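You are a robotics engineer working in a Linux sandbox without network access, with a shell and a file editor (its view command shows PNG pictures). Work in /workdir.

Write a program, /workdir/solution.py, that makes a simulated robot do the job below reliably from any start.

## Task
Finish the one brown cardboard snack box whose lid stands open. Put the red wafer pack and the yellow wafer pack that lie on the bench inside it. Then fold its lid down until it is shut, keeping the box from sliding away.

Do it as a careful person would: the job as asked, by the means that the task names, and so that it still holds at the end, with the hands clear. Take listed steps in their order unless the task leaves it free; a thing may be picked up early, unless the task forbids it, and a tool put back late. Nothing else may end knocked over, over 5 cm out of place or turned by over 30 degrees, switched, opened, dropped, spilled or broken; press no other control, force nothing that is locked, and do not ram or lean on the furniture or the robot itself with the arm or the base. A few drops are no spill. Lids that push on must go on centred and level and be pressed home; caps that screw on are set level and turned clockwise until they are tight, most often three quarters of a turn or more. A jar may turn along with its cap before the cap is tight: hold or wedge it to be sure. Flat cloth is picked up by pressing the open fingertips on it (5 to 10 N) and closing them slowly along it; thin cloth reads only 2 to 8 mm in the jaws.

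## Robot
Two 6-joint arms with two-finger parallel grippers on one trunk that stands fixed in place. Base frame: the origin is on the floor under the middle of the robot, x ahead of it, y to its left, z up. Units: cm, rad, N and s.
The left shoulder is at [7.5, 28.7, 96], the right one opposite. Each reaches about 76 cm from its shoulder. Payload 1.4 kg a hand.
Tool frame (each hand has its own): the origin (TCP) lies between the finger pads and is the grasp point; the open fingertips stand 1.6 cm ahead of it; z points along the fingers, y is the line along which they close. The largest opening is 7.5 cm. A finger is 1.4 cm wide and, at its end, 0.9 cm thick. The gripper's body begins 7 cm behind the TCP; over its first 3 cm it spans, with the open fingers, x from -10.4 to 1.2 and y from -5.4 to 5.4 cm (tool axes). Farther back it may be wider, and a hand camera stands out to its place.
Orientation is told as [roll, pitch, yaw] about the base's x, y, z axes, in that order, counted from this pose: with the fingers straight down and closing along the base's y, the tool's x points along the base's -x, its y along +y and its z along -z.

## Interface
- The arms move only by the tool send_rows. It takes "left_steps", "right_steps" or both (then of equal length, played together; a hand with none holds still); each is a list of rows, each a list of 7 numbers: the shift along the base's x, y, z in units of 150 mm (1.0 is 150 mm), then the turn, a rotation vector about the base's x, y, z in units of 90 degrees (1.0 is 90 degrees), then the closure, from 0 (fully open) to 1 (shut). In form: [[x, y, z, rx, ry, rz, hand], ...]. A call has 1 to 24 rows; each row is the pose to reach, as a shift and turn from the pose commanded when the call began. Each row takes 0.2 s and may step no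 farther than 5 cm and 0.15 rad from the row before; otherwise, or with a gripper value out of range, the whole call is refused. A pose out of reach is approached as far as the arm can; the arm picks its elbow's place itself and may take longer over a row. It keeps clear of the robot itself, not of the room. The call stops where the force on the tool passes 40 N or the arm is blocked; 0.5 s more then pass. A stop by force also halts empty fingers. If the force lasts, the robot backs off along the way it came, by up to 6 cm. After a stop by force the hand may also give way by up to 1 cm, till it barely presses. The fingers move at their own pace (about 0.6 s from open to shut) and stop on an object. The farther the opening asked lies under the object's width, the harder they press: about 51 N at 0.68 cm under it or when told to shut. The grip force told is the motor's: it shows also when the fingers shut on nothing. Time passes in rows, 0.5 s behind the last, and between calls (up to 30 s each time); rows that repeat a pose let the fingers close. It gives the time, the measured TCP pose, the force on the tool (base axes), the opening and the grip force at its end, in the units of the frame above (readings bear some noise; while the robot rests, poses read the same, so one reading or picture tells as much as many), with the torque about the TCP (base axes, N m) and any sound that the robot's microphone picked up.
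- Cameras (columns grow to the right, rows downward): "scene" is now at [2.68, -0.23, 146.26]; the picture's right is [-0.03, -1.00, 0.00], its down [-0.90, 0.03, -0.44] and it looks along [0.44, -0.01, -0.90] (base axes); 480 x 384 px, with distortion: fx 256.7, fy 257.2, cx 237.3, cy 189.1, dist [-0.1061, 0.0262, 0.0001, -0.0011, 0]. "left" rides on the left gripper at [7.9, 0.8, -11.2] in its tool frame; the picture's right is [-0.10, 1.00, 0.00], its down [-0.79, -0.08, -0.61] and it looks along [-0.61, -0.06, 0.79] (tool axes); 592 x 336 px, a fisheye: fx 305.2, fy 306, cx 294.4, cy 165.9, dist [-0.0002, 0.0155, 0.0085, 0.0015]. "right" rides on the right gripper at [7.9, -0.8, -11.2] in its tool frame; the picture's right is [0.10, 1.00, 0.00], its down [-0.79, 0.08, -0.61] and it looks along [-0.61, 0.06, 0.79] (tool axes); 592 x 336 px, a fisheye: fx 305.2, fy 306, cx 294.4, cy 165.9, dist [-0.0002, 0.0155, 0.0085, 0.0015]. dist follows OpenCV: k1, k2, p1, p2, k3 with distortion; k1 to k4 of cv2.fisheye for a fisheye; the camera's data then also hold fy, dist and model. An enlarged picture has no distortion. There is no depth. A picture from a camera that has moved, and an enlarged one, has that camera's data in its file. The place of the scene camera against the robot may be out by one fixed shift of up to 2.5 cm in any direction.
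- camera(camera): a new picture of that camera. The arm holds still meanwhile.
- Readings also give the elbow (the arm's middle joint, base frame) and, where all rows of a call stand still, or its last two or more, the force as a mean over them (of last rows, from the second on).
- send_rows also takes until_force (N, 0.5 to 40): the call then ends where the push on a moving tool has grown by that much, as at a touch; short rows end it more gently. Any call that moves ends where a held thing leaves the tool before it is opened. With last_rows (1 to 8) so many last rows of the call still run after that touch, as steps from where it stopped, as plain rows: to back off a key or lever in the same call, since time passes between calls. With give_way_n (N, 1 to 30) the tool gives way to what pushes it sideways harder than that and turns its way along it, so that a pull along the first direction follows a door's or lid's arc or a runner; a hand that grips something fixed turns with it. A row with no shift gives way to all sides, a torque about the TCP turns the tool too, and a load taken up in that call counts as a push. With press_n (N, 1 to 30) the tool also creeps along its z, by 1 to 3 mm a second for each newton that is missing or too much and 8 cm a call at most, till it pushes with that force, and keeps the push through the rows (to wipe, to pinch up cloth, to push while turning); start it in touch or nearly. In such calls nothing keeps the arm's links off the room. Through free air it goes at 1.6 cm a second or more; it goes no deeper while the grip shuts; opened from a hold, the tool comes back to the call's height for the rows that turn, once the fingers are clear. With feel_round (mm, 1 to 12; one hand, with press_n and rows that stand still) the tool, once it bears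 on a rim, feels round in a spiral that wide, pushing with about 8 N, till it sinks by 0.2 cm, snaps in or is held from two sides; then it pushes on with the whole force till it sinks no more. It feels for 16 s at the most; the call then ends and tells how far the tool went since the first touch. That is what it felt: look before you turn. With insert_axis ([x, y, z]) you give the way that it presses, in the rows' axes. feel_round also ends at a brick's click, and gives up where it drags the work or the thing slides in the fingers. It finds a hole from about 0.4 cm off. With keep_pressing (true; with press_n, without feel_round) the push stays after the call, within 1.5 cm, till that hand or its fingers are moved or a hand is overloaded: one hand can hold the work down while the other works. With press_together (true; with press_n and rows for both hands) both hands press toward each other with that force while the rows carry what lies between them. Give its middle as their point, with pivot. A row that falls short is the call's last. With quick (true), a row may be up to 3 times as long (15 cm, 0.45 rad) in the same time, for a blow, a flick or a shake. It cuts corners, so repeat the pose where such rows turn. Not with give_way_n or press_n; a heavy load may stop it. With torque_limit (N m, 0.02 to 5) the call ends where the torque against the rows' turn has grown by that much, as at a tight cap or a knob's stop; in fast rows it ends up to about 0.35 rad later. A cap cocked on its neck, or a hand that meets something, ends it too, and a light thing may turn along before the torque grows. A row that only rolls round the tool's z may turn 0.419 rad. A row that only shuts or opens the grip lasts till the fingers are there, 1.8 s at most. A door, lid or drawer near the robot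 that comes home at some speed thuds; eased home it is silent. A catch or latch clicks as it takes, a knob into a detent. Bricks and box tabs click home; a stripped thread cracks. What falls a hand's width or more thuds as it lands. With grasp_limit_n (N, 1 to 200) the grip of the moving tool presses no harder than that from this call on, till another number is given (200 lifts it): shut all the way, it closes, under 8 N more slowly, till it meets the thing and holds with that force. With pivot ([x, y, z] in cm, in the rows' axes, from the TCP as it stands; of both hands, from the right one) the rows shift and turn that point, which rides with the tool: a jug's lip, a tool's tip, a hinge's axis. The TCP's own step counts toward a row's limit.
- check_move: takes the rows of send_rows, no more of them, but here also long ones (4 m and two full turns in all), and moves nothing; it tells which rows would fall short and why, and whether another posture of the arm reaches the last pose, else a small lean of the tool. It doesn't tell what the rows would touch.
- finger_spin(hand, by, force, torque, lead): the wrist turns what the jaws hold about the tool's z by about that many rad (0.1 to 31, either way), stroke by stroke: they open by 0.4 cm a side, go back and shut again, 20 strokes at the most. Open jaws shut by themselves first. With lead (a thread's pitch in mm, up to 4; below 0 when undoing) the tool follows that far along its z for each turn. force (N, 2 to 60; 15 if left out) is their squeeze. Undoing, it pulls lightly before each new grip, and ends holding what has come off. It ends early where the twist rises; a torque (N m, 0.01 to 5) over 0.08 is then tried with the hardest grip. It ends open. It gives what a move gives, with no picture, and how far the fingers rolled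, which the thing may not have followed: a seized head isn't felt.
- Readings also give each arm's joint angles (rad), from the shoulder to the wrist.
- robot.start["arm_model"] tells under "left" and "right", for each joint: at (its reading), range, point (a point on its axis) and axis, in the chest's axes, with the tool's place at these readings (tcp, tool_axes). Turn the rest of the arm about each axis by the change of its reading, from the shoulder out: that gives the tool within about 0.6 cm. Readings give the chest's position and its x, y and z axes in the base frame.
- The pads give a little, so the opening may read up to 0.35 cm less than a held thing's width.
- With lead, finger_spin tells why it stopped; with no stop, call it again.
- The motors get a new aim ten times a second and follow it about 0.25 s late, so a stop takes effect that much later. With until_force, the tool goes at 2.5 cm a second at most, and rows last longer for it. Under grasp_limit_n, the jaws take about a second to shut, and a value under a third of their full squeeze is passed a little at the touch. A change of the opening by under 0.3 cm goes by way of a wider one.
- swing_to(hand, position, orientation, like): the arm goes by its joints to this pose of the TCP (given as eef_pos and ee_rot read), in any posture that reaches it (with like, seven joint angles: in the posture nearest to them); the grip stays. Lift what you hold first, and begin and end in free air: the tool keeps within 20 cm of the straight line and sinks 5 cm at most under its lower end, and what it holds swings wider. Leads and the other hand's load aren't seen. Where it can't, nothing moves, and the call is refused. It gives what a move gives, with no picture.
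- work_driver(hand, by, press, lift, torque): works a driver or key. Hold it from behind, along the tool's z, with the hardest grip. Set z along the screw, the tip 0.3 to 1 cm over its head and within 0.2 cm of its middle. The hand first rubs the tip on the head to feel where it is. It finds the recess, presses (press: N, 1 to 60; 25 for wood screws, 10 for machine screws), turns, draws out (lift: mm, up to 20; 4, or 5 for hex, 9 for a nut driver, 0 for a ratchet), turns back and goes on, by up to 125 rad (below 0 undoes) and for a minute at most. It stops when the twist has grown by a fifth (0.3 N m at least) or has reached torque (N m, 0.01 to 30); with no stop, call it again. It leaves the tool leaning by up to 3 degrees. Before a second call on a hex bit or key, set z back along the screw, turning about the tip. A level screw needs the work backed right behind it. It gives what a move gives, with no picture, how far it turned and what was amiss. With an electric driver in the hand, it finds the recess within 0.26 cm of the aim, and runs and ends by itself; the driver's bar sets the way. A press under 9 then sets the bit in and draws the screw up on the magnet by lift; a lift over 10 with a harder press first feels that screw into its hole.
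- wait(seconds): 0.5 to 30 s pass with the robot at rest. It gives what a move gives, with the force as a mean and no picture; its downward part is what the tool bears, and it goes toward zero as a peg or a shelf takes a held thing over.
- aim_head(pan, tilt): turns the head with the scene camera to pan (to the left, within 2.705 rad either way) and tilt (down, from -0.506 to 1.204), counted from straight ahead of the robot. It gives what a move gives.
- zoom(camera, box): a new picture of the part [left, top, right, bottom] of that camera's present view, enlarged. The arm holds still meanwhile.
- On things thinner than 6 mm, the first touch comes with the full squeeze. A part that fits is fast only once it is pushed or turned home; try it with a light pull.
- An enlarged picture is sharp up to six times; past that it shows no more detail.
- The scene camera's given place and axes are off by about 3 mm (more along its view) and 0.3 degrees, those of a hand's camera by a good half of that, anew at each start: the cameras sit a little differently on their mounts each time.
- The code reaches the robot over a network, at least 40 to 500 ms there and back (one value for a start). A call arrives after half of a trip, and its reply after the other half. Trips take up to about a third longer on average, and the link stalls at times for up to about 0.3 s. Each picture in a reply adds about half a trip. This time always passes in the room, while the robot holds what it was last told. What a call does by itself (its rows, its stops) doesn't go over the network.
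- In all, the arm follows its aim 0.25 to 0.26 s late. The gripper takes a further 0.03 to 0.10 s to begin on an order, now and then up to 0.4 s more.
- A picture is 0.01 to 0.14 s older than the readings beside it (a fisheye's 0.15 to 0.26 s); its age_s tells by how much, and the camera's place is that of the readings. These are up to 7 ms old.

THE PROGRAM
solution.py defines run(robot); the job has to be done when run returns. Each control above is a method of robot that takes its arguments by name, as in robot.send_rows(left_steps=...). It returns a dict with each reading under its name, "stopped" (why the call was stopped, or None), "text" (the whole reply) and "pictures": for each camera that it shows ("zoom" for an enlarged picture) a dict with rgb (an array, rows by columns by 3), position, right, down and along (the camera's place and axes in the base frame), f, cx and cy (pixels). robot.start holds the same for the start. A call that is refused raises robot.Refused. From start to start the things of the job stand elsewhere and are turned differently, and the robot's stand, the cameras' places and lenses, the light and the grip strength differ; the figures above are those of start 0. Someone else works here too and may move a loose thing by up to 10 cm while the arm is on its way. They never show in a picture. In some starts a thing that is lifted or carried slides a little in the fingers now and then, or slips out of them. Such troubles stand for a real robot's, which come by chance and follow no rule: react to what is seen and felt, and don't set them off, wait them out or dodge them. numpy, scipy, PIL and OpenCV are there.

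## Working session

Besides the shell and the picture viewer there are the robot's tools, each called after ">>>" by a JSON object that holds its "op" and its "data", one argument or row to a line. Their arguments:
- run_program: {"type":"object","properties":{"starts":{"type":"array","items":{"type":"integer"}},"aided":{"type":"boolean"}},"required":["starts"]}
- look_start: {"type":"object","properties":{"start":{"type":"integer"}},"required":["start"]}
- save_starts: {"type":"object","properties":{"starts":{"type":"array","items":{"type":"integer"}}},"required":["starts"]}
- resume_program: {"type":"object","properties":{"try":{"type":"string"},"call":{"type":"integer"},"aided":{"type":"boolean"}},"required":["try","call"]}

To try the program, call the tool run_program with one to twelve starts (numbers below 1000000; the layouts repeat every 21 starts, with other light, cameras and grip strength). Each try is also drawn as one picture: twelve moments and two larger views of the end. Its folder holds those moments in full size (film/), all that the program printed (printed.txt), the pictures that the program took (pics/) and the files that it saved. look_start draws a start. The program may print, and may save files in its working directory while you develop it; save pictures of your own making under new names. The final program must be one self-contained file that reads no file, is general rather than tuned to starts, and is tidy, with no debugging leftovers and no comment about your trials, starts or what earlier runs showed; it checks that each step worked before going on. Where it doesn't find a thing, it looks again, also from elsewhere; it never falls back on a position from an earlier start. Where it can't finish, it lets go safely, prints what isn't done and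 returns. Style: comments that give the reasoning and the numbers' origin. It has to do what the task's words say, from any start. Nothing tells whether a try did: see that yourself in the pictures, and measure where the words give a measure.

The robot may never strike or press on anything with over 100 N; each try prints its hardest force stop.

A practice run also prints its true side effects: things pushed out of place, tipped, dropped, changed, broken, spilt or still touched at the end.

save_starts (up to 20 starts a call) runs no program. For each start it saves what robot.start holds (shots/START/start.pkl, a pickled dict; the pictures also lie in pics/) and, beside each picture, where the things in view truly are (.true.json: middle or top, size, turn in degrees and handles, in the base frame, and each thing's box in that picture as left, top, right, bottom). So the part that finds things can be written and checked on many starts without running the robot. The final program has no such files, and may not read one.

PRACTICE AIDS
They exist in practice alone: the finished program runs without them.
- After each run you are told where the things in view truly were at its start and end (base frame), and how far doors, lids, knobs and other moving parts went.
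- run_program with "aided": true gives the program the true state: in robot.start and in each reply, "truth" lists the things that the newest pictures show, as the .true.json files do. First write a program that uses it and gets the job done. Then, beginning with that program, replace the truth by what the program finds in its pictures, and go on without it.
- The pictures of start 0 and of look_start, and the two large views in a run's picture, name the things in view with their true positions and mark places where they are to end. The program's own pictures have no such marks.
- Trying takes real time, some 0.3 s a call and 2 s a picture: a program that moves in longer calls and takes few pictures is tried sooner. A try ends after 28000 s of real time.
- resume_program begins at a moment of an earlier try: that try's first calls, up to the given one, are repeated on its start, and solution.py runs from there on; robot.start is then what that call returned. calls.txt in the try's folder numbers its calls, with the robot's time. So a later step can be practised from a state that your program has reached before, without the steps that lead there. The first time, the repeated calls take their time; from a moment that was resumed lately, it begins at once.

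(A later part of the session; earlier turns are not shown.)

```bash
cd /workdir; cat src/b_vision.py
```

```text
# ---------------------------------------------------------------------------------- vision

# Where things are sought: the stretch of bench that the arms can work on.
WORK_LOW, WORK_HIGH = np.array([32.0, -54.0]), np.array([78.0, 44.0])
BENCH_GUESS = 72.0       # only starts the search; the box's size in the picture tells the height
GOOD_FIT = 0.47          # share of a model's edges found: right fits reach 0.6, wrong ones 0.4
LIKELY_PACK, SURE_PACK = 0.6, 0.95       # scores of a pack's fit: right ones reach 1.0 in a clear view

Shape = namedtuple("Shape", "faces points tangents")
Fit = namedtuple("Fit", "score count pose")


def block_faces(half):
    """The faces at -x, +x, -y, +y, -z and +z, with their corners anticlockwise from outside."""
    return corners(half)[[[0, 1, 3, 2], [4, 6, 7, 5], [0, 4, 5, 1], [2, 3, 7, 6], [0, 2, 6, 4], [1, 5, 7, 3]]]


def shape_of(faces, lines=(), step=0.5):
    """Faces, and points every so many cm along their edges and along further lines."""
    edges = {tuple(sorted((tuple(face[k - 1]), tuple(face[k])))) for face in faces for k in range(4)}
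    points, tangents = [], []
    for a, b in np.array(sorted(edges) + list(lines)):
        count = int(np.linalg.norm(b - a) / step)
        points.append(a + np.outer((np.arange(count) + 0.5) / count, b - a))
        tangents.append(np.tile(unit(b - a), (count, 1)))
    return Shape(faces, np.concatenate(points), np.concatenate(tangents))


def lid_faces(angle):
    """The lid's top, its front flap and its two side flaps."""
    half = np.array([LID_X, LID_LENGTH / 2, FLAP / 2])
    return to_world(lid_frame(angle), block_faces(half)[[0, 1, 2, 5]] - half * [0, 1, 1])


def box_shape(lid):
    tray = block_faces(np.array([BOX_X, BOX_Y, BOX_H / 2]))[:5] + BOX_H / 2 * Z
    return shape_of(np.concatenate([tray, lid_faces(lid)]))


def face_patches(faces, step):
    """The middles of small patches that tile the faces, and their normals times their areas."""
    middles, normals = [], []
    for corner, a, _, b in faces:
        counts = [max(2, round(np.linalg.norm(end - corner) / step)) for end in (a, b)]
        s, t = grid(*[(np.arange(n) + 0.5) / n for n in counts])
        middles.append(corner + np.outer(s, a - corner) + np.outer(t, b - corner))
        normals.append(np.tile(np.cross(a - corner, b - corner) / len(s), (len(s), 1)))
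    return np.concatenate(middles), np.concatenate(normals)


PACK_SHAPE = shape_of(block_faces(PACK), [[(s * PACK[0], STRIPE, PACK[2]) for s in (-1, 1)]], 0.3)
PACK_PATCHES = face_patches(PACK_SHAPE.faces, 0.5)
WALL_POINTS = face_patches(box_shape(0).faces[:4], 1.0)[0] * [ROOM_X / BOX_X, ROOM_Y / BOX_Y, 1]


def hidden(eye, points, faces):
    """Which of the points lie behind one of the faces."""
    corner, a, b = faces[:, 0], faces[:, 1] - faces[:, 0], faces[:, 3] - faces[:, 0]
    normals, rays = np.cross(a, b), points - eye
    t = ((corner - eye) * normals).sum(1) / (rays @ normals.T + 1e-9)
    hits = eye + t[..., None] * rays[:, None] - corner
    within = [np.abs((hits * e).sum(-1) / (e * e).sum(-1) - 0.5) < 0.5 for e in (a, b)]
    nearer = (t > 0) & ((1 - t) * np.linalg.norm(rays, axis=1)[:, None] > 0.15)
    return (nearer & within[0] & within[1]).any(1)


def camera_of(picture):
    axes = np.column_stack([picture[name] for name in ("right", "down", "along")])
    return Pose(np.asarray(picture["position"], float), rot(rotvec(axes)))


class View:
    """An enlarged (so undistorted) picture, taken by a camera with the given pose in the room."""

    def __init__(self, picture, camera):
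        self.camera, self.f = camera, picture["f"]
        self.centre = np.array([picture["cx"], picture["cy"]])
        # Logarithms make contrast and colour independent of the light; the 12 tames dark grain.
        logs = np.log(cv2.GaussianBlur(picture["rgb"].astype(np.float32), (0, 0), 0.9) + 12)
        hues = logs[..., :2] - logs[..., 1:]
        grey = hues[np.linalg.norm(hues, axis=2) < 0.15]       # the bench tells the colour cast
        self.redness, self.yellowness = np.moveaxis(hues - (np.median(grey, 0) if len(grey) else 0), 2, 0)
        self.tones = np.dstack([logs.mean(2), 1.5 * self.redness, 1.5 * self.yellowness])
        self.free = np.pad(np.ones(np.subtract(logs.shape[:2], 8), bool), 4)
        self.depth = np.full(self.free.shape, np.inf, np.float32)      # how far each pixel sees

    def project(self, points):
        local = to_local(self.camera, points)
        return self.centre + self.f * local[..., :2] / np.maximum(local[..., 2:], 0.5)

    def on_level(self, pixel, height):
        ray = self.camera.R @ np.append((pixel - self.centre) / self.f, 1)
        return self.camera.p + ray * (height - self.camera.p[2]) / min(ray[2], -1e-3)

    def index(self, pixels):
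        """Rows and columns; pixels outside the picture fall on its border, which is never free."""
        columns, rows = np.moveaxis(np.rint(pixels).astype(int), -1, 0)
        return rows.clip(0, self.free.shape[0] - 1), columns.clip(0, self.free.shape[1] - 1)

    def without(self, solids):
        """The view less what some convex solids, each given by its corners, cover."""
        covered = np.zeros(self.free.shape, np.uint8)
        for solid in solids:
            if to_local(self.camera, solid)[:, 2].max() > 0.5:
                cv2.fillConvexPoly(covered, cv2.convexHull(np.rint(self.project(solid)).astype(np.int32)), 1)
        view = copy.copy(self)
        view.free = self.free & (cv2.dilate(covered, np.ones((7, 7), np.uint8)) == 0)
        return view

    def behind(self, faces):
        """The view with some faces, 3 pixels wider for the doubt in their place, hiding what is beyond."""
        rows, columns = np.indices(self.free.shape)
        rays = np.dstack([(np.dstack([columns, rows]) - self.centre) / self.f, np.ones(rows.shape)])
        view = copy.copy(self)
        for face in faces:
            local = to_local(self.camera, face)
            normal = np.cross(local[1] - local[0], local[3] - local[0])
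            depth = (local[0] @ normal / (rays @ normal + 1e-9)).clip(local[:, 2].min(), local[:, 2].max())
            view.depth = np.where(self.without([face]).free, view.depth, np.minimum(view.depth, depth + 0.5))
        return view

    def shows(self, points):
        index, depth = self.index(self.project(points)), to_local(self.camera, points)[..., 2]
        return self.free[index] & (depth > 2) & (depth < self.depth[index])

    def coloured(self, colour):
        """The limits lie between the (redness, yellowness) measured on the red pack (1.0, -0.3), the
        yellow one (0.2, 1.0), the orange mat (0.5, 0.5) and card (0.12 to 0.25, 0.16 to 0.45).  Print
        and glare pale a colour toward (0, 0)."""
        r, y = self.redness, self.yellowness
        return self.free & {"red": (r > 0.25) & (y < 0.1),
                            "yellow": (y > np.clip(0.2 + 2.5 * r, 0.35, 0.65)) & (r > -0.1) & (r < 0.42),
                            "card": (r > 0.04) & (r < 0.37) & (y > 0.06) & (y < 0.65)}[colour]

    def edge_maps(self):
        """For each of eight directions, how clear an edge across it runs near each pixel."""
        dx, dy = cv2.Sobel(self.tones, -1, 1, 0) / 8, cv2.Sobel(self.tones, -1, 0, 1) / 8
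        maps = []
        for c, s in ((np.cos(a), np.sin(a)) for a in np.arange(8) * np.pi / 8):
            slope = np.linalg.norm(dx * c + dy * s, axis=2) - np.linalg.norm(dy * c - dx * s, axis=2)
            strength = edge_strength(slope).astype(np.float32)
            maps.append(cv2.GaussianBlur(cv2.dilate(strength, np.ones((3, 3))), (0, 0), 2.0))
        return np.dstack(maps)

    def edges_in_sight(self, shape, pose):
        """The model's edge points that the picture can show, their pixels and normals there."""
        points = to_world(pose, shape.points)
        pixels = self.project(points)
        along = unit(self.project(points + 0.05 * shape.tangents @ pose.R.T) - pixels + 1e-9)
        seen = self.shows(points) & ~hidden(to_local(pose, self.camera.p), shape.points, shape.faces)
        return points[seen], pixels[seen], (along[:, ::-1] * [-1, 1])[seen]

    def edge_scores(self, shape, pose, shifts):
        """How well the model's edges lie on edges of the picture after each of some small shifts."""
        points, _, normals = self.edges_in_sight(shape, pose)
        direction = np.rint(np.arctan2(normals[:, 1], normals[:, 0]) * 8 / np.pi).astype(int) % 8
        index = self.index(self.project(points + shifts[:, None]))
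        return (self.edge_maps[(*index, direction)] * self.free[index]).sum(1) / max(len(points), 20)

    def nearest_edges(self, pixels, normals, reach):
        """How many pixels along each normal the likeliest edge lies, and its strength."""
        steps = np.arange(-reach - 1.5, reach + 1.6, 0.5)
        spots = (pixels[:, None, None] + steps[:, None, None] * normals[:, None, None]
                 + np.linspace(-3, 3, 5)[:, None] * (normals[:, ::-1] * [1, -1])[:, None, None])
        tones = cv2.remap(self.tones, spots.reshape(len(pixels), -1, 2).astype(np.float32), None,
                          cv2.INTER_LINEAR, borderMode=cv2.BORDER_REPLICATE).reshape(*spots.shape[:3], 3)
        # A true edge has the same slope on five neighbouring normals; grain and print have not.
        slopes = tones[:, 2:] - tones[:, :-2]
        mean = slopes.mean(2)
        slope = (np.linalg.norm(mean, axis=-1)
                 - 0.5 * np.linalg.norm(slopes - mean[:, :, None], axis=-1).mean(2))
        before, here, after = slope[:, :-2], slope[:, 1:-1], slope[:, 2:]
        strength = edge_strength(here) * ((here >= after) & (here > before))
        offset = steps[2:-2] + np.clip(0.25 * (after - before) / np.maximum(2 * here - after - before, 1e-6),
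                                       -0.25, 0.25)
        best = np.arange(len(pixels)), (strength * np.exp(-0.5 * (offset / reach) ** 2)).argmax(1)
        return offset[best], strength[best]


def edge_strength(slope):
    """From 0 to 1; half at 2.5 % a pixel, the faint step between two faces of card."""
    slope = np.maximum(slope, 0)
    return slope / (slope + 0.025)


def fit_edges(view, shape, pose, spread, reaches, expected=None, pivot=None):
    """Move a model until its edges lie on those of the picture, sought ever fewer pixels away.

    spread: how far its shifts and its turns (about the pivot) are thought to stray from expected.
    """
    expected = expected or pose
    pivot = to_local(expected, expected.p if pivot is None else pivot)
    doubt = np.diag(np.asarray(spread, float) ** -2)
    for reach in reaches:
        points, pixels, normals = view.edges_in_sight(shape, pose)
        if len(points) < 20:
            return Fit(0.0, len(points), pose)
        offsets, strength = view.nearest_edges(pixels, normals, reach)
        centre = to_world(pose, pivot)[0]
        by_shift = np.column_stack([((view.project(points + 0.01 * e) - pixels) * normals).sum(1) / 0.01
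                                    for e in (X, Y, Z)])
        rates = np.hstack([by_shift, np.cross(points - centre, by_shift)])
        strayed = np.append(centre - to_world(expected, pivot)[0], rotvec(pose.R @ expected.R.T))
        step = np.zeros(6)
        for _ in range(4):                              # least squares that discount outliers
            weights = (strength / (1 + ((offsets - rates @ step) / (0.35 * reach)) ** 2) / (0.5 * reach)) ** 2
            step = np.linalg.solve((rates.T * weights) @ rates + doubt,
                                   (rates.T * weights) @ offsets - doubt @ strayed)
        R = rot(step[3:]) @ pose.R
        pose = Pose(centre + step[:3] - R @ pivot, R)
    return Fit(np.mean(strength * np.exp(-0.5 * (offsets - rates @ step) ** 2)), len(points), pose)


def best_fit(fits):
    """A fit to few edge points is discounted: they are easily matched by chance."""
    return max(fits, key=lambda fit: fit.score * fit.count / (fit.count + 30))


def fit_nearby(view, shape, expected, span, spread, pivot=None):
    """Fit a model that may lie up to span cm across the line of sight from where it is expected."""
    ray = expected.p + 5 * Z - view.camera.p
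    across = unit(np.cross(ray, view.camera.R[:, 1]))
    steps = np.linspace(-span, span, min(41, 1 + 2 * int(span * view.f / np.linalg.norm(ray) / 3 + 1)))
    a, b = grid(steps, steps)
    shifts = np.outer(a, across) + np.outer(b, np.cross(unit(ray), across))
    scores = view.edge_scores(shape, expected, shifts).astype(np.float32).reshape(len(steps), -1)
    peaks = np.flatnonzero(scores >= cv2.dilate(scores, np.ones((5, 5))))
    peaks = peaks[np.argsort(-scores.ravel()[peaks])[:4]]
    return best_fit([fit_edges(view, shape, shifted(expected, shifts[k]), spread,
                               (16, 12, 10, 7, 5, 3, 3, 2, 2), expected, pivot) for k in peaks])


# How a thing may stray as the head camera sees it: it stands level, and the camera's axes are good
# to 0.3 degrees.  The bench's height is open until the box is found.
BOX_SPREAD = (3, 3, 5, 0.006, 0.006, 0.2)


def search_box(view, lid, bench):
    """The likeliest pose of a box with its lid at this angle, anywhere on the bench, or None."""
    shape, card = box_shape(lid), view.coloured("card") | view.coloured("red") | view.coloured("yellow")
    skin = face_patches(shape.faces, 3.0)[0]

    def on_card(poses):
        return card[view.index(view.project(to_world(poses, skin)))].mean(-1)

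    x, y = grid(*[np.arange(low, high) for low, high in zip(WORK_LOW, WORK_HIGH)])
    places = np.column_stack([x, y, 0 * x + bench])
    places = places[card[view.index(view.project(places + BOX_H / 2 * Z))]]
    guesses = []
    for R in turn(Z, rad(np.arange(0, 360, 10))):
        # Other card lies about too, so the edges decide among the places that are all on card.
        # Within 8 cm the same edges are in sight.
        fitting = places[on_card(Pose(places, R)) > 0.85]
        for cell in np.unique(fitting // 8, axis=0):
            near = fitting[(fitting // 8 == cell).all(1)]
            scores = view.edge_scores(shape, Pose(near[0], R), near - near[0]) + on_card(Pose(near, R))
            guesses.append((scores.max(), Pose(near[scores.argmax()], R)))
    guesses.sort(key=lambda guess: -guess[0])
    fits = [fit_edges(view, shape, pose, BOX_SPREAD, (6, 4, 3, 2, 2)) for _, pose in guesses[:12]]
    return max(fits, key=lambda fit: fit.score * np.sqrt(fit.count) * on_card(fit.pose) ** 2, default=None)


def measure_lid(view, pose):
    """The lid's angle at which the box's edges match best.  Each edge point counts for the angle
    if it is found and against it if not, since a shut lid's edges would match an open box's rim."""
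    def support(angle):
        _, pixels, normals = view.edges_in_sight(box_shape(angle), pose)
        offsets, strength = view.nearest_edges(pixels, normals, 3)
        return np.sum(strength * np.exp(-0.5 * (offsets / 1.8) ** 2) - 0.3)

    rough = max(rad(np.arange(0, 124, 3)), key=support)
    return max(rough + rad(np.arange(-2, 2.1, 0.5)), key=support)


def pack_blobs(view, colour, distance):
    """Masks of the patches of a pack's colour, largest first, with its white print filled in."""
    cm = view.f / distance
    mask = cv2.morphologyEx(view.coloured(colour).astype(np.uint8), cv2.MORPH_OPEN, np.ones((2, 2)))
    near = cv2.distanceTransform(1 - mask, cv2.DIST_L2, 3) < 0.8 * cm
    labels = cv2.connectedComponents(near.astype(np.uint8))[1] * mask
    areas, blobs = np.bincount(labels.ravel())[1:], []
    for k in np.argsort(-areas)[:6]:
        if areas[k] > 1.5 * cm**2:
            hull = cv2.convexHull(cv2.findNonZero((labels == 1 + k).astype(np.uint8)))
            blobs.append((cv2.fillConvexPoly(np.zeros_like(mask), hull, 1) > 0) & view.free)
    return blobs


def overlap(view, blob, poses):
    """For poses of a pack: the area that its picture shares with the blob, over that of both.

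    The white stripe need not show the colour, nor need a face seen more than 60 degrees off its
    normal, where the wrapper mirrors the room.
    """
    middles, normals = PACK_PATCHES
    points = to_world(poses, middles)
    rays = view.camera.p - points
    facing = (rays * (normals @ np.swapaxes(poses.R, -1, -2))).sum(-1)
    depth = np.maximum(to_local(view.camera, points)[..., 2], 2)
    inside = blob[view.index(view.project(points))]
    pale = (middles[:, 1] < STRIPE) & (normals[:, 2] != 0)
    pale = pale | (facing < 0.5 * np.linalg.norm(rays, axis=-1) * np.linalg.norm(normals, axis=-1))
    areas = np.maximum(facing, 0) * view.f**2 / depth**3 * view.shows(points) * (inside | ~pale)
    shared = np.minimum((areas * inside).sum(-1), blob.sum())
    return shared / (areas.sum(-1) + blob.sum() - shared)


def match_outline(view, blob, poses_of, rows, steps):
    """The pose that covers the blob best, by a pattern search from the best of some rows of numbers."""
    pattern = np.array(list(itertools.product(*[(0, -step, step) if step else (0,) for step in steps])))
    pattern = pattern[np.count_nonzero(pattern, axis=1) <= 2]
    row, halved = rows[overlap(view, blob, poses_of(rows)).argmax()], 0
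    for _ in range(25):
        best = overlap(view, blob, poses_of(row + pattern / 2**halved)).argmax()
        row, halved = row + pattern[best] / 2**halved, halved + (best == 0)
        if halved == 4:
            break
    return take(poses_of(row[None]), 0)


def fit_pack(view, blob, pose, spread):
    """Fit a pack's edges, sought up to 3 mm away.  The score also counts its outline's overlap."""
    reach = max(6.0, 0.3 * view.f / np.linalg.norm(pose.p - view.camera.p))
    fit = fit_edges(view, PACK_SHAPE, pose, spread, (reach, reach, 0.7 * reach, 4, 3, 2, 2))
    return fit._replace(score=overlap(view, blob, stack([fit.pose]))[0] * (0.5 + 0.75 * fit.score))


def blobs_on_bench(view, colour, bench):
    """The patches of a pack's colour that lie where things are sought, each with its place."""
    found = []
    for blob in pack_blobs(view, colour, 1.3 * (view.camera.p[2] - bench)):
        middle = view.on_level(np.argwhere(blob).mean(0)[::-1], bench + 1.5)
        if (WORK_LOW < middle[:2]).all() and (middle[:2] < WORK_HIGH).all():
            found.append((blob, middle))
    return found


def resting(rows):
    """Poses of a pack from rows of x, y, the height of its lowest corner, yaw, pitch and roll."""
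    R = turn(Z, rows[:, 3]) @ turn(Y, rows[:, 4]) @ turn(X, rows[:, 5])
    return Pose(rows[:, :3] + np.outer(np.abs(R[:, 2]) @ PACK, Z), R)


# How a pack may lie: its pitch and roll in degrees, the doubt in them in rad, and what the score
# pays for the oddness.  Flat and on edge come first, then leaning on something, then on end.
ATTITUDES = [(0, 0, 0, 0), (0, 90, 0, 0.05), (0, 0, 0.1, 0.05), (0, 45, 0.1, 0.08), (0, -45, 0.1, 0.08),
             (40, 0, 0.1, 0.08), (-40, 0, 0.1, 0.08), (85, 0, 0.1, 0.08)]


def likeliest(fits):
    """The best of some fits, taken only up to the first that is sure; None if even that is poor."""
    best = None
    for fit in fits:
        if fit.score > (best.score if best else LIKELY_PACK):
            best = fit
            if fit.score > SURE_PACK:
                break
    return best


def find_pack(view, colour, box, heights=(0,), rise=0.15, tilt=0.01, known=None):
    """The fit of a pack that rests at one of some heights over the bench, or None.

    rise and tilt: how far it may seem to stray from that, by the doubt in the camera's pose.
    """
    blobs = blobs_on_bench(view, colour, box.pose.p[2])
    view = view.behind(to_world(box.pose, box_shape(box.lid).faces[[0, 1, 2, 3, 5, 6, 7, 8]]))
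    view.free = view.free & ~view.coloured(COLOURS[colour == COLOURS[0]])     # it may lie under the other

    def attempt(attitude, blob, middle, height, yaws):
        pitch, roll, doubt, oddness = attitude
        rows = np.column_stack(grid(middle[0] + [-2, 0, 2], middle[1] + [-2, 0, 2], [box.pose.p[2] + height],
                                    yaws, [rad(pitch)], [rad(roll)]))
        pose = match_outline(view, blob, resting, rows, (1, 1, 0, 0.13, 2 * doubt, 2 * doubt))
        fit = fit_pack(view, blob, pose, (1, 1, rise, tilt + doubt, tilt + doubt, 0.1))
        through = -block_distance(Block(fit.pose, PACK), to_world(box.pose, WALL_POINTS)).min()
        return fit._replace(score=fit.score - oddness - 0.4 * max(through - 0.3, 0))    # no wall cuts a pack

    # Each way of lying is tried with the stripe on either side.
    halves = np.split(rad(np.arange(0, 360, 15)), 2)
    unmoved = (fit_pack(view, blob, known, (1, 1, rise, tilt, tilt, 0.1)) for blob, _ in blobs if known)
    sought = (max((attempt(attitude, *blob, height, yaws) for yaws in halves), key=lambda fit: fit.score)
              for attitude in ATTITUDES for blob in blobs for height in heights)
    return likeliest(itertools.chain(unmoved, sought))


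def find_held(view, colour, expected):
    """The fit of the pack between the jaws, or None; view and poses are in the tool's frame.

    There a pack can only slide and swing along the jaws' faces.  Its outline tells little of the
    swing, so that is tried in small steps.
    """
    def poses_of(rows):
        return Pose(expected.p + rows[:, :3], turn(Y, rows[:, 3]) @ expected.R)

    def fits(blob):
        spread = (0.5, 0.1, 0.5, 0.01, 0.1, 0.01)
        yield fit_pack(view, blob, expected, spread)
        for swing in sorted(range(-70, 71, 5), key=abs):
            rows = np.column_stack(grid(np.arange(-4, 4.1), [0], np.arange(-2, 3.1), [rad(swing)]))
            yield fit_pack(view, blob, match_outline(view, blob, poses_of, rows, (0.5, 0, 0.5, 0)), spread)

    blobs = pack_blobs(view, colour, 12.0)
    return likeliest(fits(blobs[0])) if blobs else None


def hand_solids(tool, width):
    """Convex pieces of the fingers and the palm, which stand in the hand camera's picture."""
    solids = []
    for s in (-1, 1):
        rings = [[(x, s * (width / 2 + t), z) for x in (low, high) for t in (0, thick)]
                 for z, low, high, thick in FINGER]
        solids += [a + b for a, b in zip(rings, rings[1:])]
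    solids.append(list(itertools.product((-9.6, 0.9), (-5, 5), (-5.7, -8.5))))
    return to_world(tool, np.array(solids))


def bare_spots(view, box):
    """Places on the bench with 8 cm of plain grey all round: room for a pack and the fingers."""
    smooth = cv2.GaussianBlur(view.tones, (0, 0), 1.0)
    slope = np.linalg.norm(np.dstack(np.gradient(smooth, axis=(0, 1))), axis=2)
    plain = view.free & (slope < 0.02) & (np.hypot(view.redness, view.yellowness) < 0.08)
    labels = cv2.connectedComponents(plain.astype(np.uint8), connectivity=4)[1]
    angles = rad(np.arange(0, 360, 10))
    ring = np.column_stack([np.cos(angles), np.sin(angles), 0 * angles])
    around = labels[view.index(view.project(box.pose.p + 13 * ring))]
    if not around.any():
        return np.zeros((0, 3))
    bench = labels == np.bincount(around[around > 0]).argmax()      # the patch that the box is on
    x, y = grid(*[np.arange(low, high, 2.5) for low, high in zip(WORK_LOW, WORK_HIGH)])
    spots = np.column_stack([x, y, 0 * x + box.pose.p[2]])
    disc = np.concatenate([radius * ring for radius in range(9)])
    return spots[bench[view.index(view.project(spots[:, None] + disc))].all(1)]
```

```bash
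cd /workdir; cat src/c_planning.py
```

```text
# -------------------------------------------------------------------------------- planning

GRIP_OPENING = 6.2       # about 1 cm on either side of a pack
RELEASE_GAP = 0.9        # the jaws part by this much to let go: there is little room in the box
HOVER = 7.0              # a hand looks at a pack from this far back along its fingers
ENTRY = BOX_H + 2.3      # a pack comes in from this height: over the walls even if the arm sags
RELAY_COST = 4.0         # plans are rated in cm of drop; a second grip is worth so much

Plan = namedtuple("Plan", "cost arm grasp spot")
Release = namedtuple("Release", "cost pose entry landing")


class Room:
    """What is known of the bench, in the frame of the head camera's pictures."""

    def __init__(self, box, packs):
        self.box, self.packs = box, packs
        self.bench = box.pose.p[2]

    def without(self, colour):
        return Room(self.box, {c: pack for c, pack in self.packs.items() if c != colour})

    def having(self, colour, pack):
        return Room(self.box, {**self.packs, colour: pack})

    def with_lid(self, angle):
        return Room(Box(self.box.pose, angle), self.packs)

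    def in_box(self, pack):
        """Whether the pack lies between the walls and leaves the lid room to shut."""
        points = to_local(self.box.pose, to_world(pack, corners(PACK)))
        return bool((np.abs(points).max(0) < [BOX_X + 0.6, BOX_Y + 0.6, BOX_H]).all())

    def over_floor(self, pack):
        return bool((np.abs(to_local(self.box.pose, pack.p)[:2]) < [BOX_X, BOX_Y]).all())

    def distance(self, points):
        """From the box and the packs; the bench is left to the caller."""
        return np.minimum.reduce([wall_distance(self.box, points), lid_distance(self.box, points)]
                                 + [block_distance(lying(a), points) for a in self.packs.values()])


class Arm:
    """An arm, with the shift and twist from its readings to where it is in the room's frame."""

    def __init__(self, side):
        self.side = side
        self.shift, self.twist = np.zeros(3), np.eye(3)

    def to_reading(self, pose):
        return Pose(pose.p - self.shift, self.twist.T @ pose.R)

    def from_reading(self, pose):
        return Pose(pose.p + self.shift, self.twist @ pose.R)

    def joints(self, pose):
        return joints_for(self.side, self.to_reading(pose))[0]

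    def reach(self, pose):
        """The cm of stretch to spare; 0.05 rad left in a joint counts as 1 cm."""
        q, stretch = joints_for(self.side, self.to_reading(pose))
        return np.minimum(stretch, 20 * np.minimum(q - LOWEST, HIGHEST - q).min(-1))

    def heading(self, point):
        return np.arctan2(point[1] - SIDE[self.side] * BASE[1], point[0] - BASE[0])

    def balls(self, pose):
        """Centres and radii of the balls that cover the arm and the hand but for its fingers."""
        read, centres, radii = arm_at(self.side, self.joints(pose))
        centres = (centres - read.p[..., None, :]) @ self.twist.T + pose.p[..., None, :]
        return (np.concatenate([to_world(pose, PALM[:, :3]), centres], -2),
                np.concatenate([PALM[:, 3], radii]))

    def outline(self, pose, width):
        """The same with a few balls more for the fingers: to keep the two arms apart."""
        centres, radii = self.balls(pose)
        fingers = np.array([(x, s * (width / 2 + 0.5), z) for s in (-1, 1)
                            for x, z in ((0, 0.5), (-1.3, -2), (-1, -5), (-4, -4.5), (-7.5, -5.8))])
        return (np.concatenate([centres, to_world(pose, fingers)], -2),
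                np.concatenate([radii, np.full(len(fingers), 1.9)]))

    def clearance(self, room, pose, width, held=None):
        """How far the arm and its load are from the things.  Fingers and load may near the bench."""
        points = finger_points(width)
        if held is not None:
            points = np.concatenate([points, block_points(held)])
        centres, radii = self.balls(pose)
        rest = np.minimum(room.distance(centres), centres[..., 2] - room.bench) - radii
        return np.minimum(room.distance(to_world(pose, points)).min(-1), rest.min(-1))


def block_points(block):
    """Points on the four long edges of a block."""
    along, across, up = grid(np.linspace(-1, 1, 11), (-1, 1), (-1, 1))
    return to_world(block.pose, np.column_stack([along, across, up]) * block.half)


def low_points(width, held=None):
    """The points of the tool that can come nearest to the bench: fingertips and load."""
    tips = np.array([(x, s * (width / 2 + t), TIP[2])
                     for x in FINGER[-1, 1:3] for s in (-1, 1) for t in (0, FINGER[-1, 3])])
    return tips if held is None else np.concatenate([tips, to_world(held.pose, corners(held.half))])


def gap_between(a, b):
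    """The least distance between two sets of balls, of which the first may be a stack."""
    apart = np.linalg.norm(a[0][..., :, None, :] - b[0], axis=-1) - a[1][:, None] - b[1]
    return apart.min((-2, -1))


def short_of(value, wanted):
    return np.maximum(wanted - value, 0)


def hover_of(grasp):
    return shifted(grasp, -HOVER * grasp.R[..., 2])


def lift_of(grasp):
    """Halfway between straight up and back along the fingers, which spares the arm's reach."""
    return shifted(grasp, 5.0 * unit(Z - grasp.R[..., 2]))


def seat_after(grasp, pack):
    """The pack's pose in the tool's frame, once the jaws have centred it and turned it square."""
    local = compose(invert(grasp), pack)
    x = unit(local.R[:, 0] * [1, 0, 1])
    square = np.column_stack([x, Y, np.cross(x, Y)])
    quarters = np.rint(np.arctan2(square[:, 2] @ local.R[:, 1], local.R[1, 1]) / (np.pi / 2))
    return Pose(local.p * [1, 0, 1], square @ turn(X, quarters * np.pi / 2))


def gripped(seat):
    """A held pack as a block with its y across the jaws and its z on the side of the palm."""
    across, x = 1 + np.abs(seat.R[1, 1:]).argmax(), seat.R[:, 0]
    z = unit(np.cross(x, Y))
    z = z * np.sign(z @ (WRIST - 8 * X))
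    return Block(Pose(seat.p, np.column_stack([x, np.cross(z, x), z])), PACK[[0, across, 3 - across]])


def grasps(arm, room, colour):
    """Grips across the pack's width, cheapest first, as (cost, pose).

    Pitching the hand along the pack costs the grip nothing, up to 44 degrees, where the camera
    nears the bench.  Rolling or skewing it worsens the grip and is only done to gain reach: at 15
    degrees of roll the upper fingertip still meets the pack's side.
    """
    block, others = lying(room.packs[colour]), room.without(colour)
    flip, pitch, roll, skew, offset = grid((0, 180), (0, 10, 20, 28, 36, 44), (-15, -10, -5, 0, 5, 10, 15),
                                           (-28, -14, 0, 14, 28), (0, -1.5, 1.5, -3, 3))
    heading = np.arctan2(-block.pose.R[0, 1], block.pose.R[1, 1])
    R = turn(Z, heading + rad(flip + skew)) @ turn(X, rad(roll)) @ turn(Y, -rad(pitch)) @ DOWN
    # The pads' middle, 0.8 cm behind the tips, goes over the pack, the lowest tip 0.35 cm over its
    # underside.
    middle = block.pose.p + np.outer(offset * np.cos(rad(flip)), block.pose.R[:, 0])
    p = middle - 0.5 * apply(R, TIP)
    p[:, 2] += middle[:, 2] - block.half[2] + 0.35 - to_world(Pose(p, R), low_points(GRIP_OPENING))[..., 2].min(-1)
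    poses = Pose(p, R)
    reach = np.minimum.reduce([arm.reach(a) for a in (poses, hover_of(poses), lift_of(poses))])
    cost = ((roll / 10) ** 2 + (skew / 12) ** 2 + 0.15 * offset**2 + 0.4 * short_of(reach, 2.0)
            + 0.5 * short_of(44, pitch + 4) / 4)
    index = np.flatnonzero(reach > 0.7)
    if not len(index):
        return []
    poses = take(poses, index)
    clear = np.minimum.reduce([arm.clearance(others, a, GRIP_OPENING)
                               for a in (poses, hover_of(poses), lift_of(poses))])
    cost = cost[index] + 1.5 * short_of(clear, 1.5)
    return [(cost[k], take(poses, k)) for k in np.argsort(cost) if clear[k] > 0.4]


def box_landings(room, half, side_costs):
    """Places in the box for a pack, as arrays of x, y, yaw, cost.

    Two packs fit side by side either way round.  The first is to leave room for the second;
    side_costs tells what each of its four places makes the second one cost.  Where the hand cannot
    get there, one pack goes on top of the other: 4 cm of the box's 6.4.
    """
    spots = [(x, s * y, 0) for s in (-1, 1) for y in (2.1, 2.5, 2.9) for x in (-0.8, 0, 0.8)]
    spots += [(s * x, 0, 90) for s in (-1, 1) for x in (2.2, 2.7, 3.2, 3.7)]
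    spots += [(0, y, 0) for y in (-1.4, 0, 1.4)] + [(x, 0, 90) for x in (-1.4, 0, 1.4)]
    spots += [(0, 0, yaw) for yaw in (-45, -20, 20, 45)]
    x, y, yaw = np.array(spots, float).T
    cost = 0.1 * np.abs(x) * (yaw == 0)
    inside = [pack for pack in room.packs.values() if room.in_box(pack)]
    if inside:
        landed = compose(room.box.pose, Pose(np.column_stack([x, y, 0 * x + FLOOR + 1]), turn(Z, rad(yaw))))
        outline = to_world(landed, block_points(Block(Pose(0 * Z, np.eye(3)), half * [1, 1, 0])))
        gap = block_distance(lying(inside[0]), outline).min(-1)
        cost += np.where(gap < 0.1, 3.0, short_of(gap, 0.7))
    else:
        left = np.where(yaw == 0, ROOM_Y + np.abs(y), ROOM_X + np.abs(x)) - half[1]
        beside = (left > 5.3) & np.isin(yaw, (0, 90)) & (np.hypot(x, y) > 2)
        side = np.where(yaw == 0, y > 0, 2 + (x > 0))
        cost += np.where(beside, short_of(left, 6.6) + np.asarray(side_costs)[side], 6.0)
    return x, y, rad(yaw), cost


def best_release(arm, room, held, frame, landings, bound=np.inf):
    """The pose from which the held pack drops least into one of the landings, or None.

    The pack may be let go tilted: it then flops about its lowest corner.  It is raised until the
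    hand has room.
    """
    x, y, yaw, cost = landings
    k, flip, pitch, roll = grid(np.arange(len(x)), (0, np.pi), (-48, -33, -20, -10, 0, 10, 20, 33, 48),
                                np.arange(-32, 33, 8))
    flat = frame.R @ turn(Z, yaw[k] + flip)
    R = flat @ turn(Y, rad(pitch)) @ turn(X, rad(roll))
    lowest = held.half * np.column_stack([np.sign(pitch), -np.sign(roll), -np.ones(len(k))])
    middle = to_world(frame, np.column_stack([x[k], y[k], 0 * x[k]])) + apply(flat - R, lowest) * [1, 1, 0]
    poses = compose(Pose(middle, R), invert(held.pose))
    width = 2 * held.half[1] + RELEASE_GAP
    rise = frame.p[2] + FLOOR + 0.2 - to_world(poses, low_points(width, held))[..., 2].min(-1)
    poses = shifted(poses, rise[:, None] * Z)
    cost = cost[k] + rise - held.half[2] + 0.5 * (pitch / 15) ** 2 + 0.8 * (roll / 25) ** 2
    entries = shifted(poses, ENTRY * Z)
    reach = np.minimum(arm.reach(poses), arm.reach(entries))
    cost = np.where(reach > 0.7, cost + 0.4 * short_of(reach, 2.0), np.inf)
    # Heights and poses are tried in the order of their cost before the clearance is known, until
    # none can beat the best.
    heights = np.arange(0, BOX_H - 1, 0.5)
    costs = cost[:, None] + heights + 0.5 * short_of(2.5, heights)
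    order = np.argsort(costs, axis=None)
    best = None
    for first in range(0, min(len(order), 6000), 150):
        i, h = np.unravel_index(order[first:first + 150], costs.shape)
        if not costs[i[0], h[0]] < bound:
            break
        raised = shifted(take(poses, i), heights[h, None] * Z)
        clear = arm.clearance(room, raised, width, held)
        for j in np.flatnonzero(clear > 0.3):
            if costs[i[j], h[j]] + 2.5 * short_of(clear[j], 0.8) < bound:
                pose, entry = take(raised, j), take(entries, i[j])
                way = Pose(np.linspace(pose.p, entry.p, 6), np.tile(pose.R, (6, 1, 1)))
                least = arm.clearance(room, way, width, held).min()
                total = costs[i[j], h[j]] + 2.5 * short_of(least, 0.8)
                if least > 0.3 and total < bound:
                    spot = k[i[j]]
                    bound, best = total, Release(total, pose, entry, (x[spot], y[spot], yaw[spot]))
    return best


def release_in_box(arm, room, held, side_costs=(0, 0, 0, 0), bound=np.inf):
    return best_release(arm, room, held, room.box.pose, box_landings(room, held.half, side_costs), bound)


def direct_plan(arms, room, colour, side_costs=(0, 0, 0, 0), bound=np.inf):
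    """The cheapest way to take a pack into the box with one grip, or None."""
    best, tried = None, set()
    options = [(*grasp, arm) for arm in arms for grasp in grasps(arm, room, colour)]
    for cost, grasp, arm in sorted(options, key=lambda option: option[0]):
        held = gripped(seat_after(grasp, room.packs[colour]))
        kind = arm.side, round(held.pose.p @ held.pose.R[:, 0] / 1.5), round(np.arcsin(held.pose.R[2, 0]) / 0.15)
        if cost < bound and kind not in tried:          # grips that hold the pack alike end alike
            tried.add(kind)
            release = release_in_box(arm, room.without(colour), held, side_costs, bound - cost)
            if release:
                bound = cost + release.cost
                best = Plan(bound, arm, grasp, None)
    return best


def ideal_grips(arms, room):
    """For each arm, the pack as it is held in a plain, fully pitched grip, a little behind its middle."""
    R = turn(Y, -rad(44)) @ DOWN
    grasp = Pose(np.array([-1.5, 0, 0.1]), R)
    return [(arm, gripped(seat_after(grasp, Pose(0 * Z, np.eye(3))))) for arm in arms]


def costs_of_sides(arms, room, colour):
    """What the other pack will cost to put in, for each of the four sides that this one may take."""
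    second = [c for c, pack in room.packs.items() if c != colour and not room.in_box(pack)]
    if not second:
        return np.zeros(4)
    able = [arm for arm in arms if grasps(arm, room, second[0])] or arms
    costs = []
    for x, y, yaw in ((0, -2.7, 0), (0, 2.7, 0), (-3.4, 0, 90), (3.4, 0, 90)):
        first = compose(room.box.pose, Pose(np.array([x, y, FLOOR + PACK[2]]), turn(Z, rad(yaw))))
        later, cost = room.without(second[0]).having(colour, first), 8.0
        for arm, held in ideal_grips(able, later):
            release = release_in_box(arm, later, held, bound=cost)
            cost = release.cost if release else cost
        costs.append(cost)
    return np.array(costs) - min(costs)


def spot_landings(yaws):
    return np.zeros(len(yaws)), np.zeros(len(yaws)), np.asarray(yaws, float), np.zeros(len(yaws))


def relay_plan(arms, room, colour, spots, side_costs, bound=np.inf):
    """The cheapest way to move a pack to one of the spots, from which one grip takes it in, or None."""
    pack, others, best = room.packs[colour], room.without(colour), None
    k, skew = grid(np.arange(len(spots)), rad([0, -20, 20, -40, 40]))
    firsts = [(*grasp, arm) for arm in arms for grasp in grasps(arm, room, colour)[:6]]
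    for second, ideal in ideal_grips(arms, others):
        release = release_in_box(second, others, ideal, side_costs, bound - RELAY_COST)
        if not release or not len(k):
            continue
        laid = Pose(spots[k] + PACK[2] * Z, turn(Z, second.heading(spots[k].T) + skew))
        regrasp = compose(laid, invert(ideal.pose))
        costs = (RELAY_COST + release.cost + np.abs(skew) + 0.03 * np.linalg.norm(laid.p - pack.p, axis=1)
                 + 3 * short_of(second.reach(regrasp), 3) + short_of(second.clearance(others, regrasp, GRIP_OPENING), 3))
        for cost, grasp, first in firsts:
            held = gripped(seat_after(grasp, pack))
            for flip in (0, np.pi):
                put = compose(Pose(laid.p, laid.R @ turn(Z, flip)), invert(held.pose))
                reach = np.minimum(first.reach(put), first.reach(shifted(put, ENTRY * Z)))
                totals = costs + 0.5 * cost + 3 * short_of(reach, 2)
                for i in np.argsort(totals)[:8]:
                    if totals[i] < bound and reach[i] > 1 and first.clearance(others, take(put, i), FULL_OPENING, held) > 2:
                        bound, best = totals[i], Plan(totals[i], first, grasp, Pose(spots[k[i]], laid.R[i]))
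    return best


def box_looks(arm, room, margin):
    """Poses from which the hand's camera sees the box and as much of its floor as may be, best
    first and well apart.  The fingers leave the view free up to 25 degrees off the tool's z."""
    target = room.box.pose.p + 5 * Z
    swing, pitch, spin, off, distance = grid((-25, 0, 25), (0, 12, 24, 36, 48), (-80, -40, 0, 40, 80),
                                             (8, 16), (26, 31, 36))
    R = turn(Z, arm.heading(target) + rad(swing)) @ turn(Y, -rad(pitch)) @ turn(Z, rad(spin)) @ DOWN
    eyes = target - distance[:, None] * apply(R @ turn(Y, -rad(off)), Z)
    poses = Pose(eyes - apply(R, CAMERA), R)
    index = np.flatnonzero(arm.reach(poses) > 2)
    index = index[arm.clearance(room, take(poses, index), FULL_OPENING) > margin]
    floor = np.column_stack(grid(np.linspace(-5.5, 5.5, 6), np.linspace(-4.5, 4.5, 6), [2.0]))
    faces = box_shape(room.box.lid).faces
    costs = [4 * hidden(to_local(room.box.pose, eyes[k]), floor, faces).mean() + distance[k] / 15
             + abs(spin[k]) / 100 + abs(swing[k]) / 80 + abs(off[k] - 16) / 40 for k in index]
    chosen = []
    for k in index[np.argsort(costs)]:
        if len(chosen) < 3 and all(np.linalg.norm(eyes[k] - eyes[j]) > 7 for j in chosen):
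            chosen.append(k)
    return [take(poses, k) for k in chosen]


def route(arm, room, goal, width, held, other, margin):
    """Joint angles at the corners of a short and low way from the arm's pose to the goal, or None.

    Between corners the joints turn evenly, which stays within reach.  The way may begin and end
    with a step up, back along the fingers or toward the shoulder.  other: the other arm's balls.
    """
    def steps_from(pose):
        inward = -turn(Z, arm.heading(pose.p)) @ X
        steps = [0 * Z, -5 * pose.R[:, 2], -10 * pose.R[:, 2] + 3 * Z]
        steps += [up * Z + back * inward for up, back in
                  ((4, 0), (8, 0), (13, 0), (19, 0), (2, 7), (9, 5), (15, 6), (22, 7), (12, 14), (24, 15))]
        poses = Pose(pose.p + np.array(steps), np.tile(pose.R, (len(steps), 1, 1)))
        return arm.joints(take(poses, (arm.reach(poses) > 0.3) | (np.arange(len(steps)) == 0)))

    def tool(q):
        return arm.from_reading(arm_at(arm.side, q)[0])

    def room_at(poses):
        """The clearance, with 2 cm more asked over the bench, for what else lies there."""
        height = to_world(poses, low_points(width, held))[..., 2].min(-1) - room.bench
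        return np.minimum.reduce([arm.clearance(room, poses, width, held), height - 1,
                                  gap_between(arm.outline(poses, width), other) - 1])

    starts, goals = steps_from(arm.pose), steps_from(goal)
    ends = tool(np.array([starts[0], goals[0]]))
    end_room, options = room_at(ends), []
    for a, b in itertools.product(starts, goals):
        way = np.array([starts[0], a, b, goals[0]])
        places = tool(way).p
        lengths = np.maximum(np.linalg.norm(np.diff(places, axis=0), axis=1), 12 * np.abs(np.diff(way, axis=0)).max(1))
        # A load is kept low and off the bench's near edge, since it may slip.
        exposure = 0 if held is None else (places[1:3, 2].sum() - 2 * room.bench
                                           + 3 * short_of(places[:, 0].min(), ends.p[:, 0].min() - 1))
        options.append((lengths.sum() + 0.5 * exposure, way, lengths))
    best, bound = None, np.inf
    for cost, way, lengths in sorted(options, key=lambda option: option[0]):
        if cost < bound:
            poses = tool(np.concatenate([np.linspace(a, b, 2 + int(length / 2))
                                         for a, b, length in zip(way, way[1:], lengths)]))
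            # Near an end that is itself tight, the clearance has only to grow.
            apart = np.linalg.norm(poses.p[:, None] - ends.p, axis=-1)
            clear = room_at(poses)
            cost += 40 * short_of(clear, np.minimum(margin, (end_room + 0.2 * apart).min(1))).max()
            if cost < bound and clear.min() > min(0.5, end_room.min() - 0.3):
                best, bound = way, cost
    return best


Closing = namedtuple("Closing", "cost pusher R touch angles holder stop leave")

# The lid is pushed to from behind with shut fingers.  Places for their tips, along the hinge and
# away from it: well out for leverage, but 2.2 cm inside the edges.  Those at the sides serve a lid
# that leans away from the robot, which a hand can only hook from the side.
TOUCHES = [(0, 9.4)] + [(s * x, r) for x, r in ((2.5, 9.4), (4.7, 9.2), (4.7, 7.0)) for s in (-1, 1)]
SHUT_FINGERS = finger_points(0, 0.4) - TIP


def tool_turns(arm, point):
    """Many orientations for a hand that works near the point, and what their oddness costs."""
    swing, pitch, spin = grid(np.arange(-90, 91, 15), np.arange(10, 81, 10), np.arange(-100, 101, 25))
    R = turn(Z, arm.heading(point) + rad(swing)) @ turn(Y, -rad(pitch))
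    R = R @ turn(Z, rad(spin - swing * np.cos(rad(pitch)))) @ DOWN
    return R, 0.5 * (spin / 90) ** 2 + 0.5 * (swing / 80) ** 2


def push_poses(box, R, touch, angles):
    """Tool poses that hold the lid at these angles, and the slant of the touch at each.

    Where the tips cannot lie on the lid, the fingers' side bears on its edge and pushes askew.
    """
    lid = compose(box.pose, lid_frame(angles))
    x, y, z = np.moveaxis(SHUT_FINGERS @ (R.T @ lid.R), -1, 0)
    beyond = np.maximum(np.abs(x + touch[0]) - LID_X, touch[1] - y - LID_LENGTH)
    rise, more = (np.where(beyond < grown, -z, 0).max(-1) for grown in (0, 1))
    tips = np.column_stack([touch[0] + 0 * rise, -touch[1] + 0 * rise, rise])
    return Pose(lid.p + apply(lid.R, tips) - R @ TIP, np.tile(R, (len(angles), 1, 1))), np.arctan(more - rise)


def way_behind(box, first):
    """The two poses by which the fingers get to the first push: back along them, and off the lid."""
    behind = shifted(first, 1.8 * compose(box.pose, lid_frame(box.lid)).R[:, 2])
    return shifted(behind, -5.0 * first.R[..., 2]), behind


def pushes(arm, room, angles):
    """The best ways for an arm to push the lid through the angles, as (cost, R, touch, poses)."""
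    turns, oddness = tool_turns(arm, room.box.pose.p)
    lid, options = compose(room.box.pose, lid_frame(angles[[0, -1]])), []
    for touch in TOUCHES:
        # The last push had better go down the fingers than across them.
        costs = oddness + 0.2 * abs(touch[0]) + 0.3 * (9.4 - touch[1]) + 2 * short_of(-turns[:, 2, 2], 0.75)
        first, last = (Pose(tip - apply(turns, TIP), turns)
                       for tip in to_world(lid, np.array([[touch[0], -touch[1], 1.5]]))[:, 0])
        for k in np.flatnonzero(np.minimum(arm.reach(first), arm.reach(last)) > 0.5):
            slant = np.degrees(push_poses(room.box, turns[k], touch, angles[:1])[1][0])
            # With friction at about 0.5, a push more than 63 degrees askew would jam.
            if slant < 58:
                options.append((costs[k] + (short_of(20, slant) / 20) ** 2, turns[k], touch))
    chosen = []
    for cost, R, touch in sorted(options, key=lambda option: option[0]):
        poses = push_poses(room.box, R, touch, angles)[0]
        before = stack(way_behind(room.box, take(poses, 0)))
        reach = min(arm.reach(poses).min(), arm.reach(before).min())
        if reach > 0.5 and arm.clearance(room, before, 0).min() > 0.8:
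            centres, radii = arm.balls(poses)
            clear = min((np.minimum(room.with_lid(angle).distance(at), at[:, 2] - room.bench) - radii).min()
                        for angle, at in zip(angles, centres))
            if clear > 0.8:
                chosen.append((cost + short_of(clear, 2) + short_of(reach, 2), R, touch, poses))
                if len(chosen) == 40:
                    break
    return chosen


def before_stop(box, stop):
    return shifted(stop, 2.0 * (Z - stop.R[..., 2] - box.pose.R[:, 1]))


def stops(arm, room, angles):
    """Poses with shut fingers against the middle of the front wall, as (cost, pose, at how many of
    the angles the lid is clear of the hand)."""
    box, fingers = room.box, finger_points(0)
    turns, oddness = tool_turns(arm, box.pose.p - BOX_Y * box.pose.R[:, 1])
    seen = (fingers - TIP) @ np.swapaxes(turns, -1, -2) @ box.pose.R
    # The tips stand 2 cm high: over anything flat on the bench and under the lid's flap.
    ahead = np.where(seen[..., 2] < BOX_H - 2, seen[..., 1], 0).max(1)
    tips = np.column_stack([0 * ahead, -BOX_Y - ahead, 2 + 0 * ahead])
    poses = Pose(to_world(box.pose, tips) - apply(turns, TIP), turns)
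    reach = np.minimum(arm.reach(poses), arm.reach(before_stop(box, poses)))
    costs = oddness + short_of(reach, 2) + ahead
    chosen = []
    for k in sorted(np.flatnonzero(reach > 0.5), key=lambda k: costs[k]):
        pose = take(poses, k)
        (centres, radii), points = arm.balls(pose), to_world(pose, fingers)
        clear = (np.minimum(room.distance(centres), centres[:, 2] - room.bench) - radii).min()
        if clear > 1.2 and points[:, 2].min() > room.bench + 1.2:
            free = [min(lid_distance(lid, points).min(), (lid_distance(lid, centres) - radii).min()) > 0.9
                    for lid in (Box(box.pose, angle) for angle in angles)]
            chosen.append((costs[k] + short_of(clear, 3), pose, (free + [False]).index(False)))
            if len(chosen) == 60:
                break
    return chosen


def closing_plan(arms, room, end):
    """Which hand pushes the lid to the angle end and how, and how the other stops the box, or None.

    The push drives the box forward while the lid is upright and hardly at all under 50 degrees.
    The holder stays as long as there is room for it: up to the angle with the index leave.
    """
    angles = np.linspace(room.box.lid, end, 2 + int((room.box.lid - end) / rad(9)))
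    best = None
    for pusher, holder in (arms, arms[::-1]):
        ways = pushes(pusher, room, angles)
        holds = [(*stop, holder.outline(stop[1], 0)) for stop in stops(holder, room, angles)] if ways else []
        for cost, R, touch, poses in ways:
            options = [Closing(cost + 2 + np.degrees(angles[0]) / 5, pusher, R, touch, angles, None, None, 0)]
            sweep = pusher.outline(poses, 0)
            for more, stop, count, balls in holds:
                if best is None or cost + more < best.cost:
                    leave = ((gap_between(sweep, balls) > 2.5)[:count].tolist() + [False]).index(False) - 1
                    if leave > 0:
                        left = np.degrees(angles[leave] - end)
                        options.append(Closing(cost + more + left / 30 + short_of(50, left) / 4,
                                               pusher, R, touch, angles, holder, stop, leave))
            best = min(options + ([best] if best else []), key=lambda option: option.cost)
    return best
```

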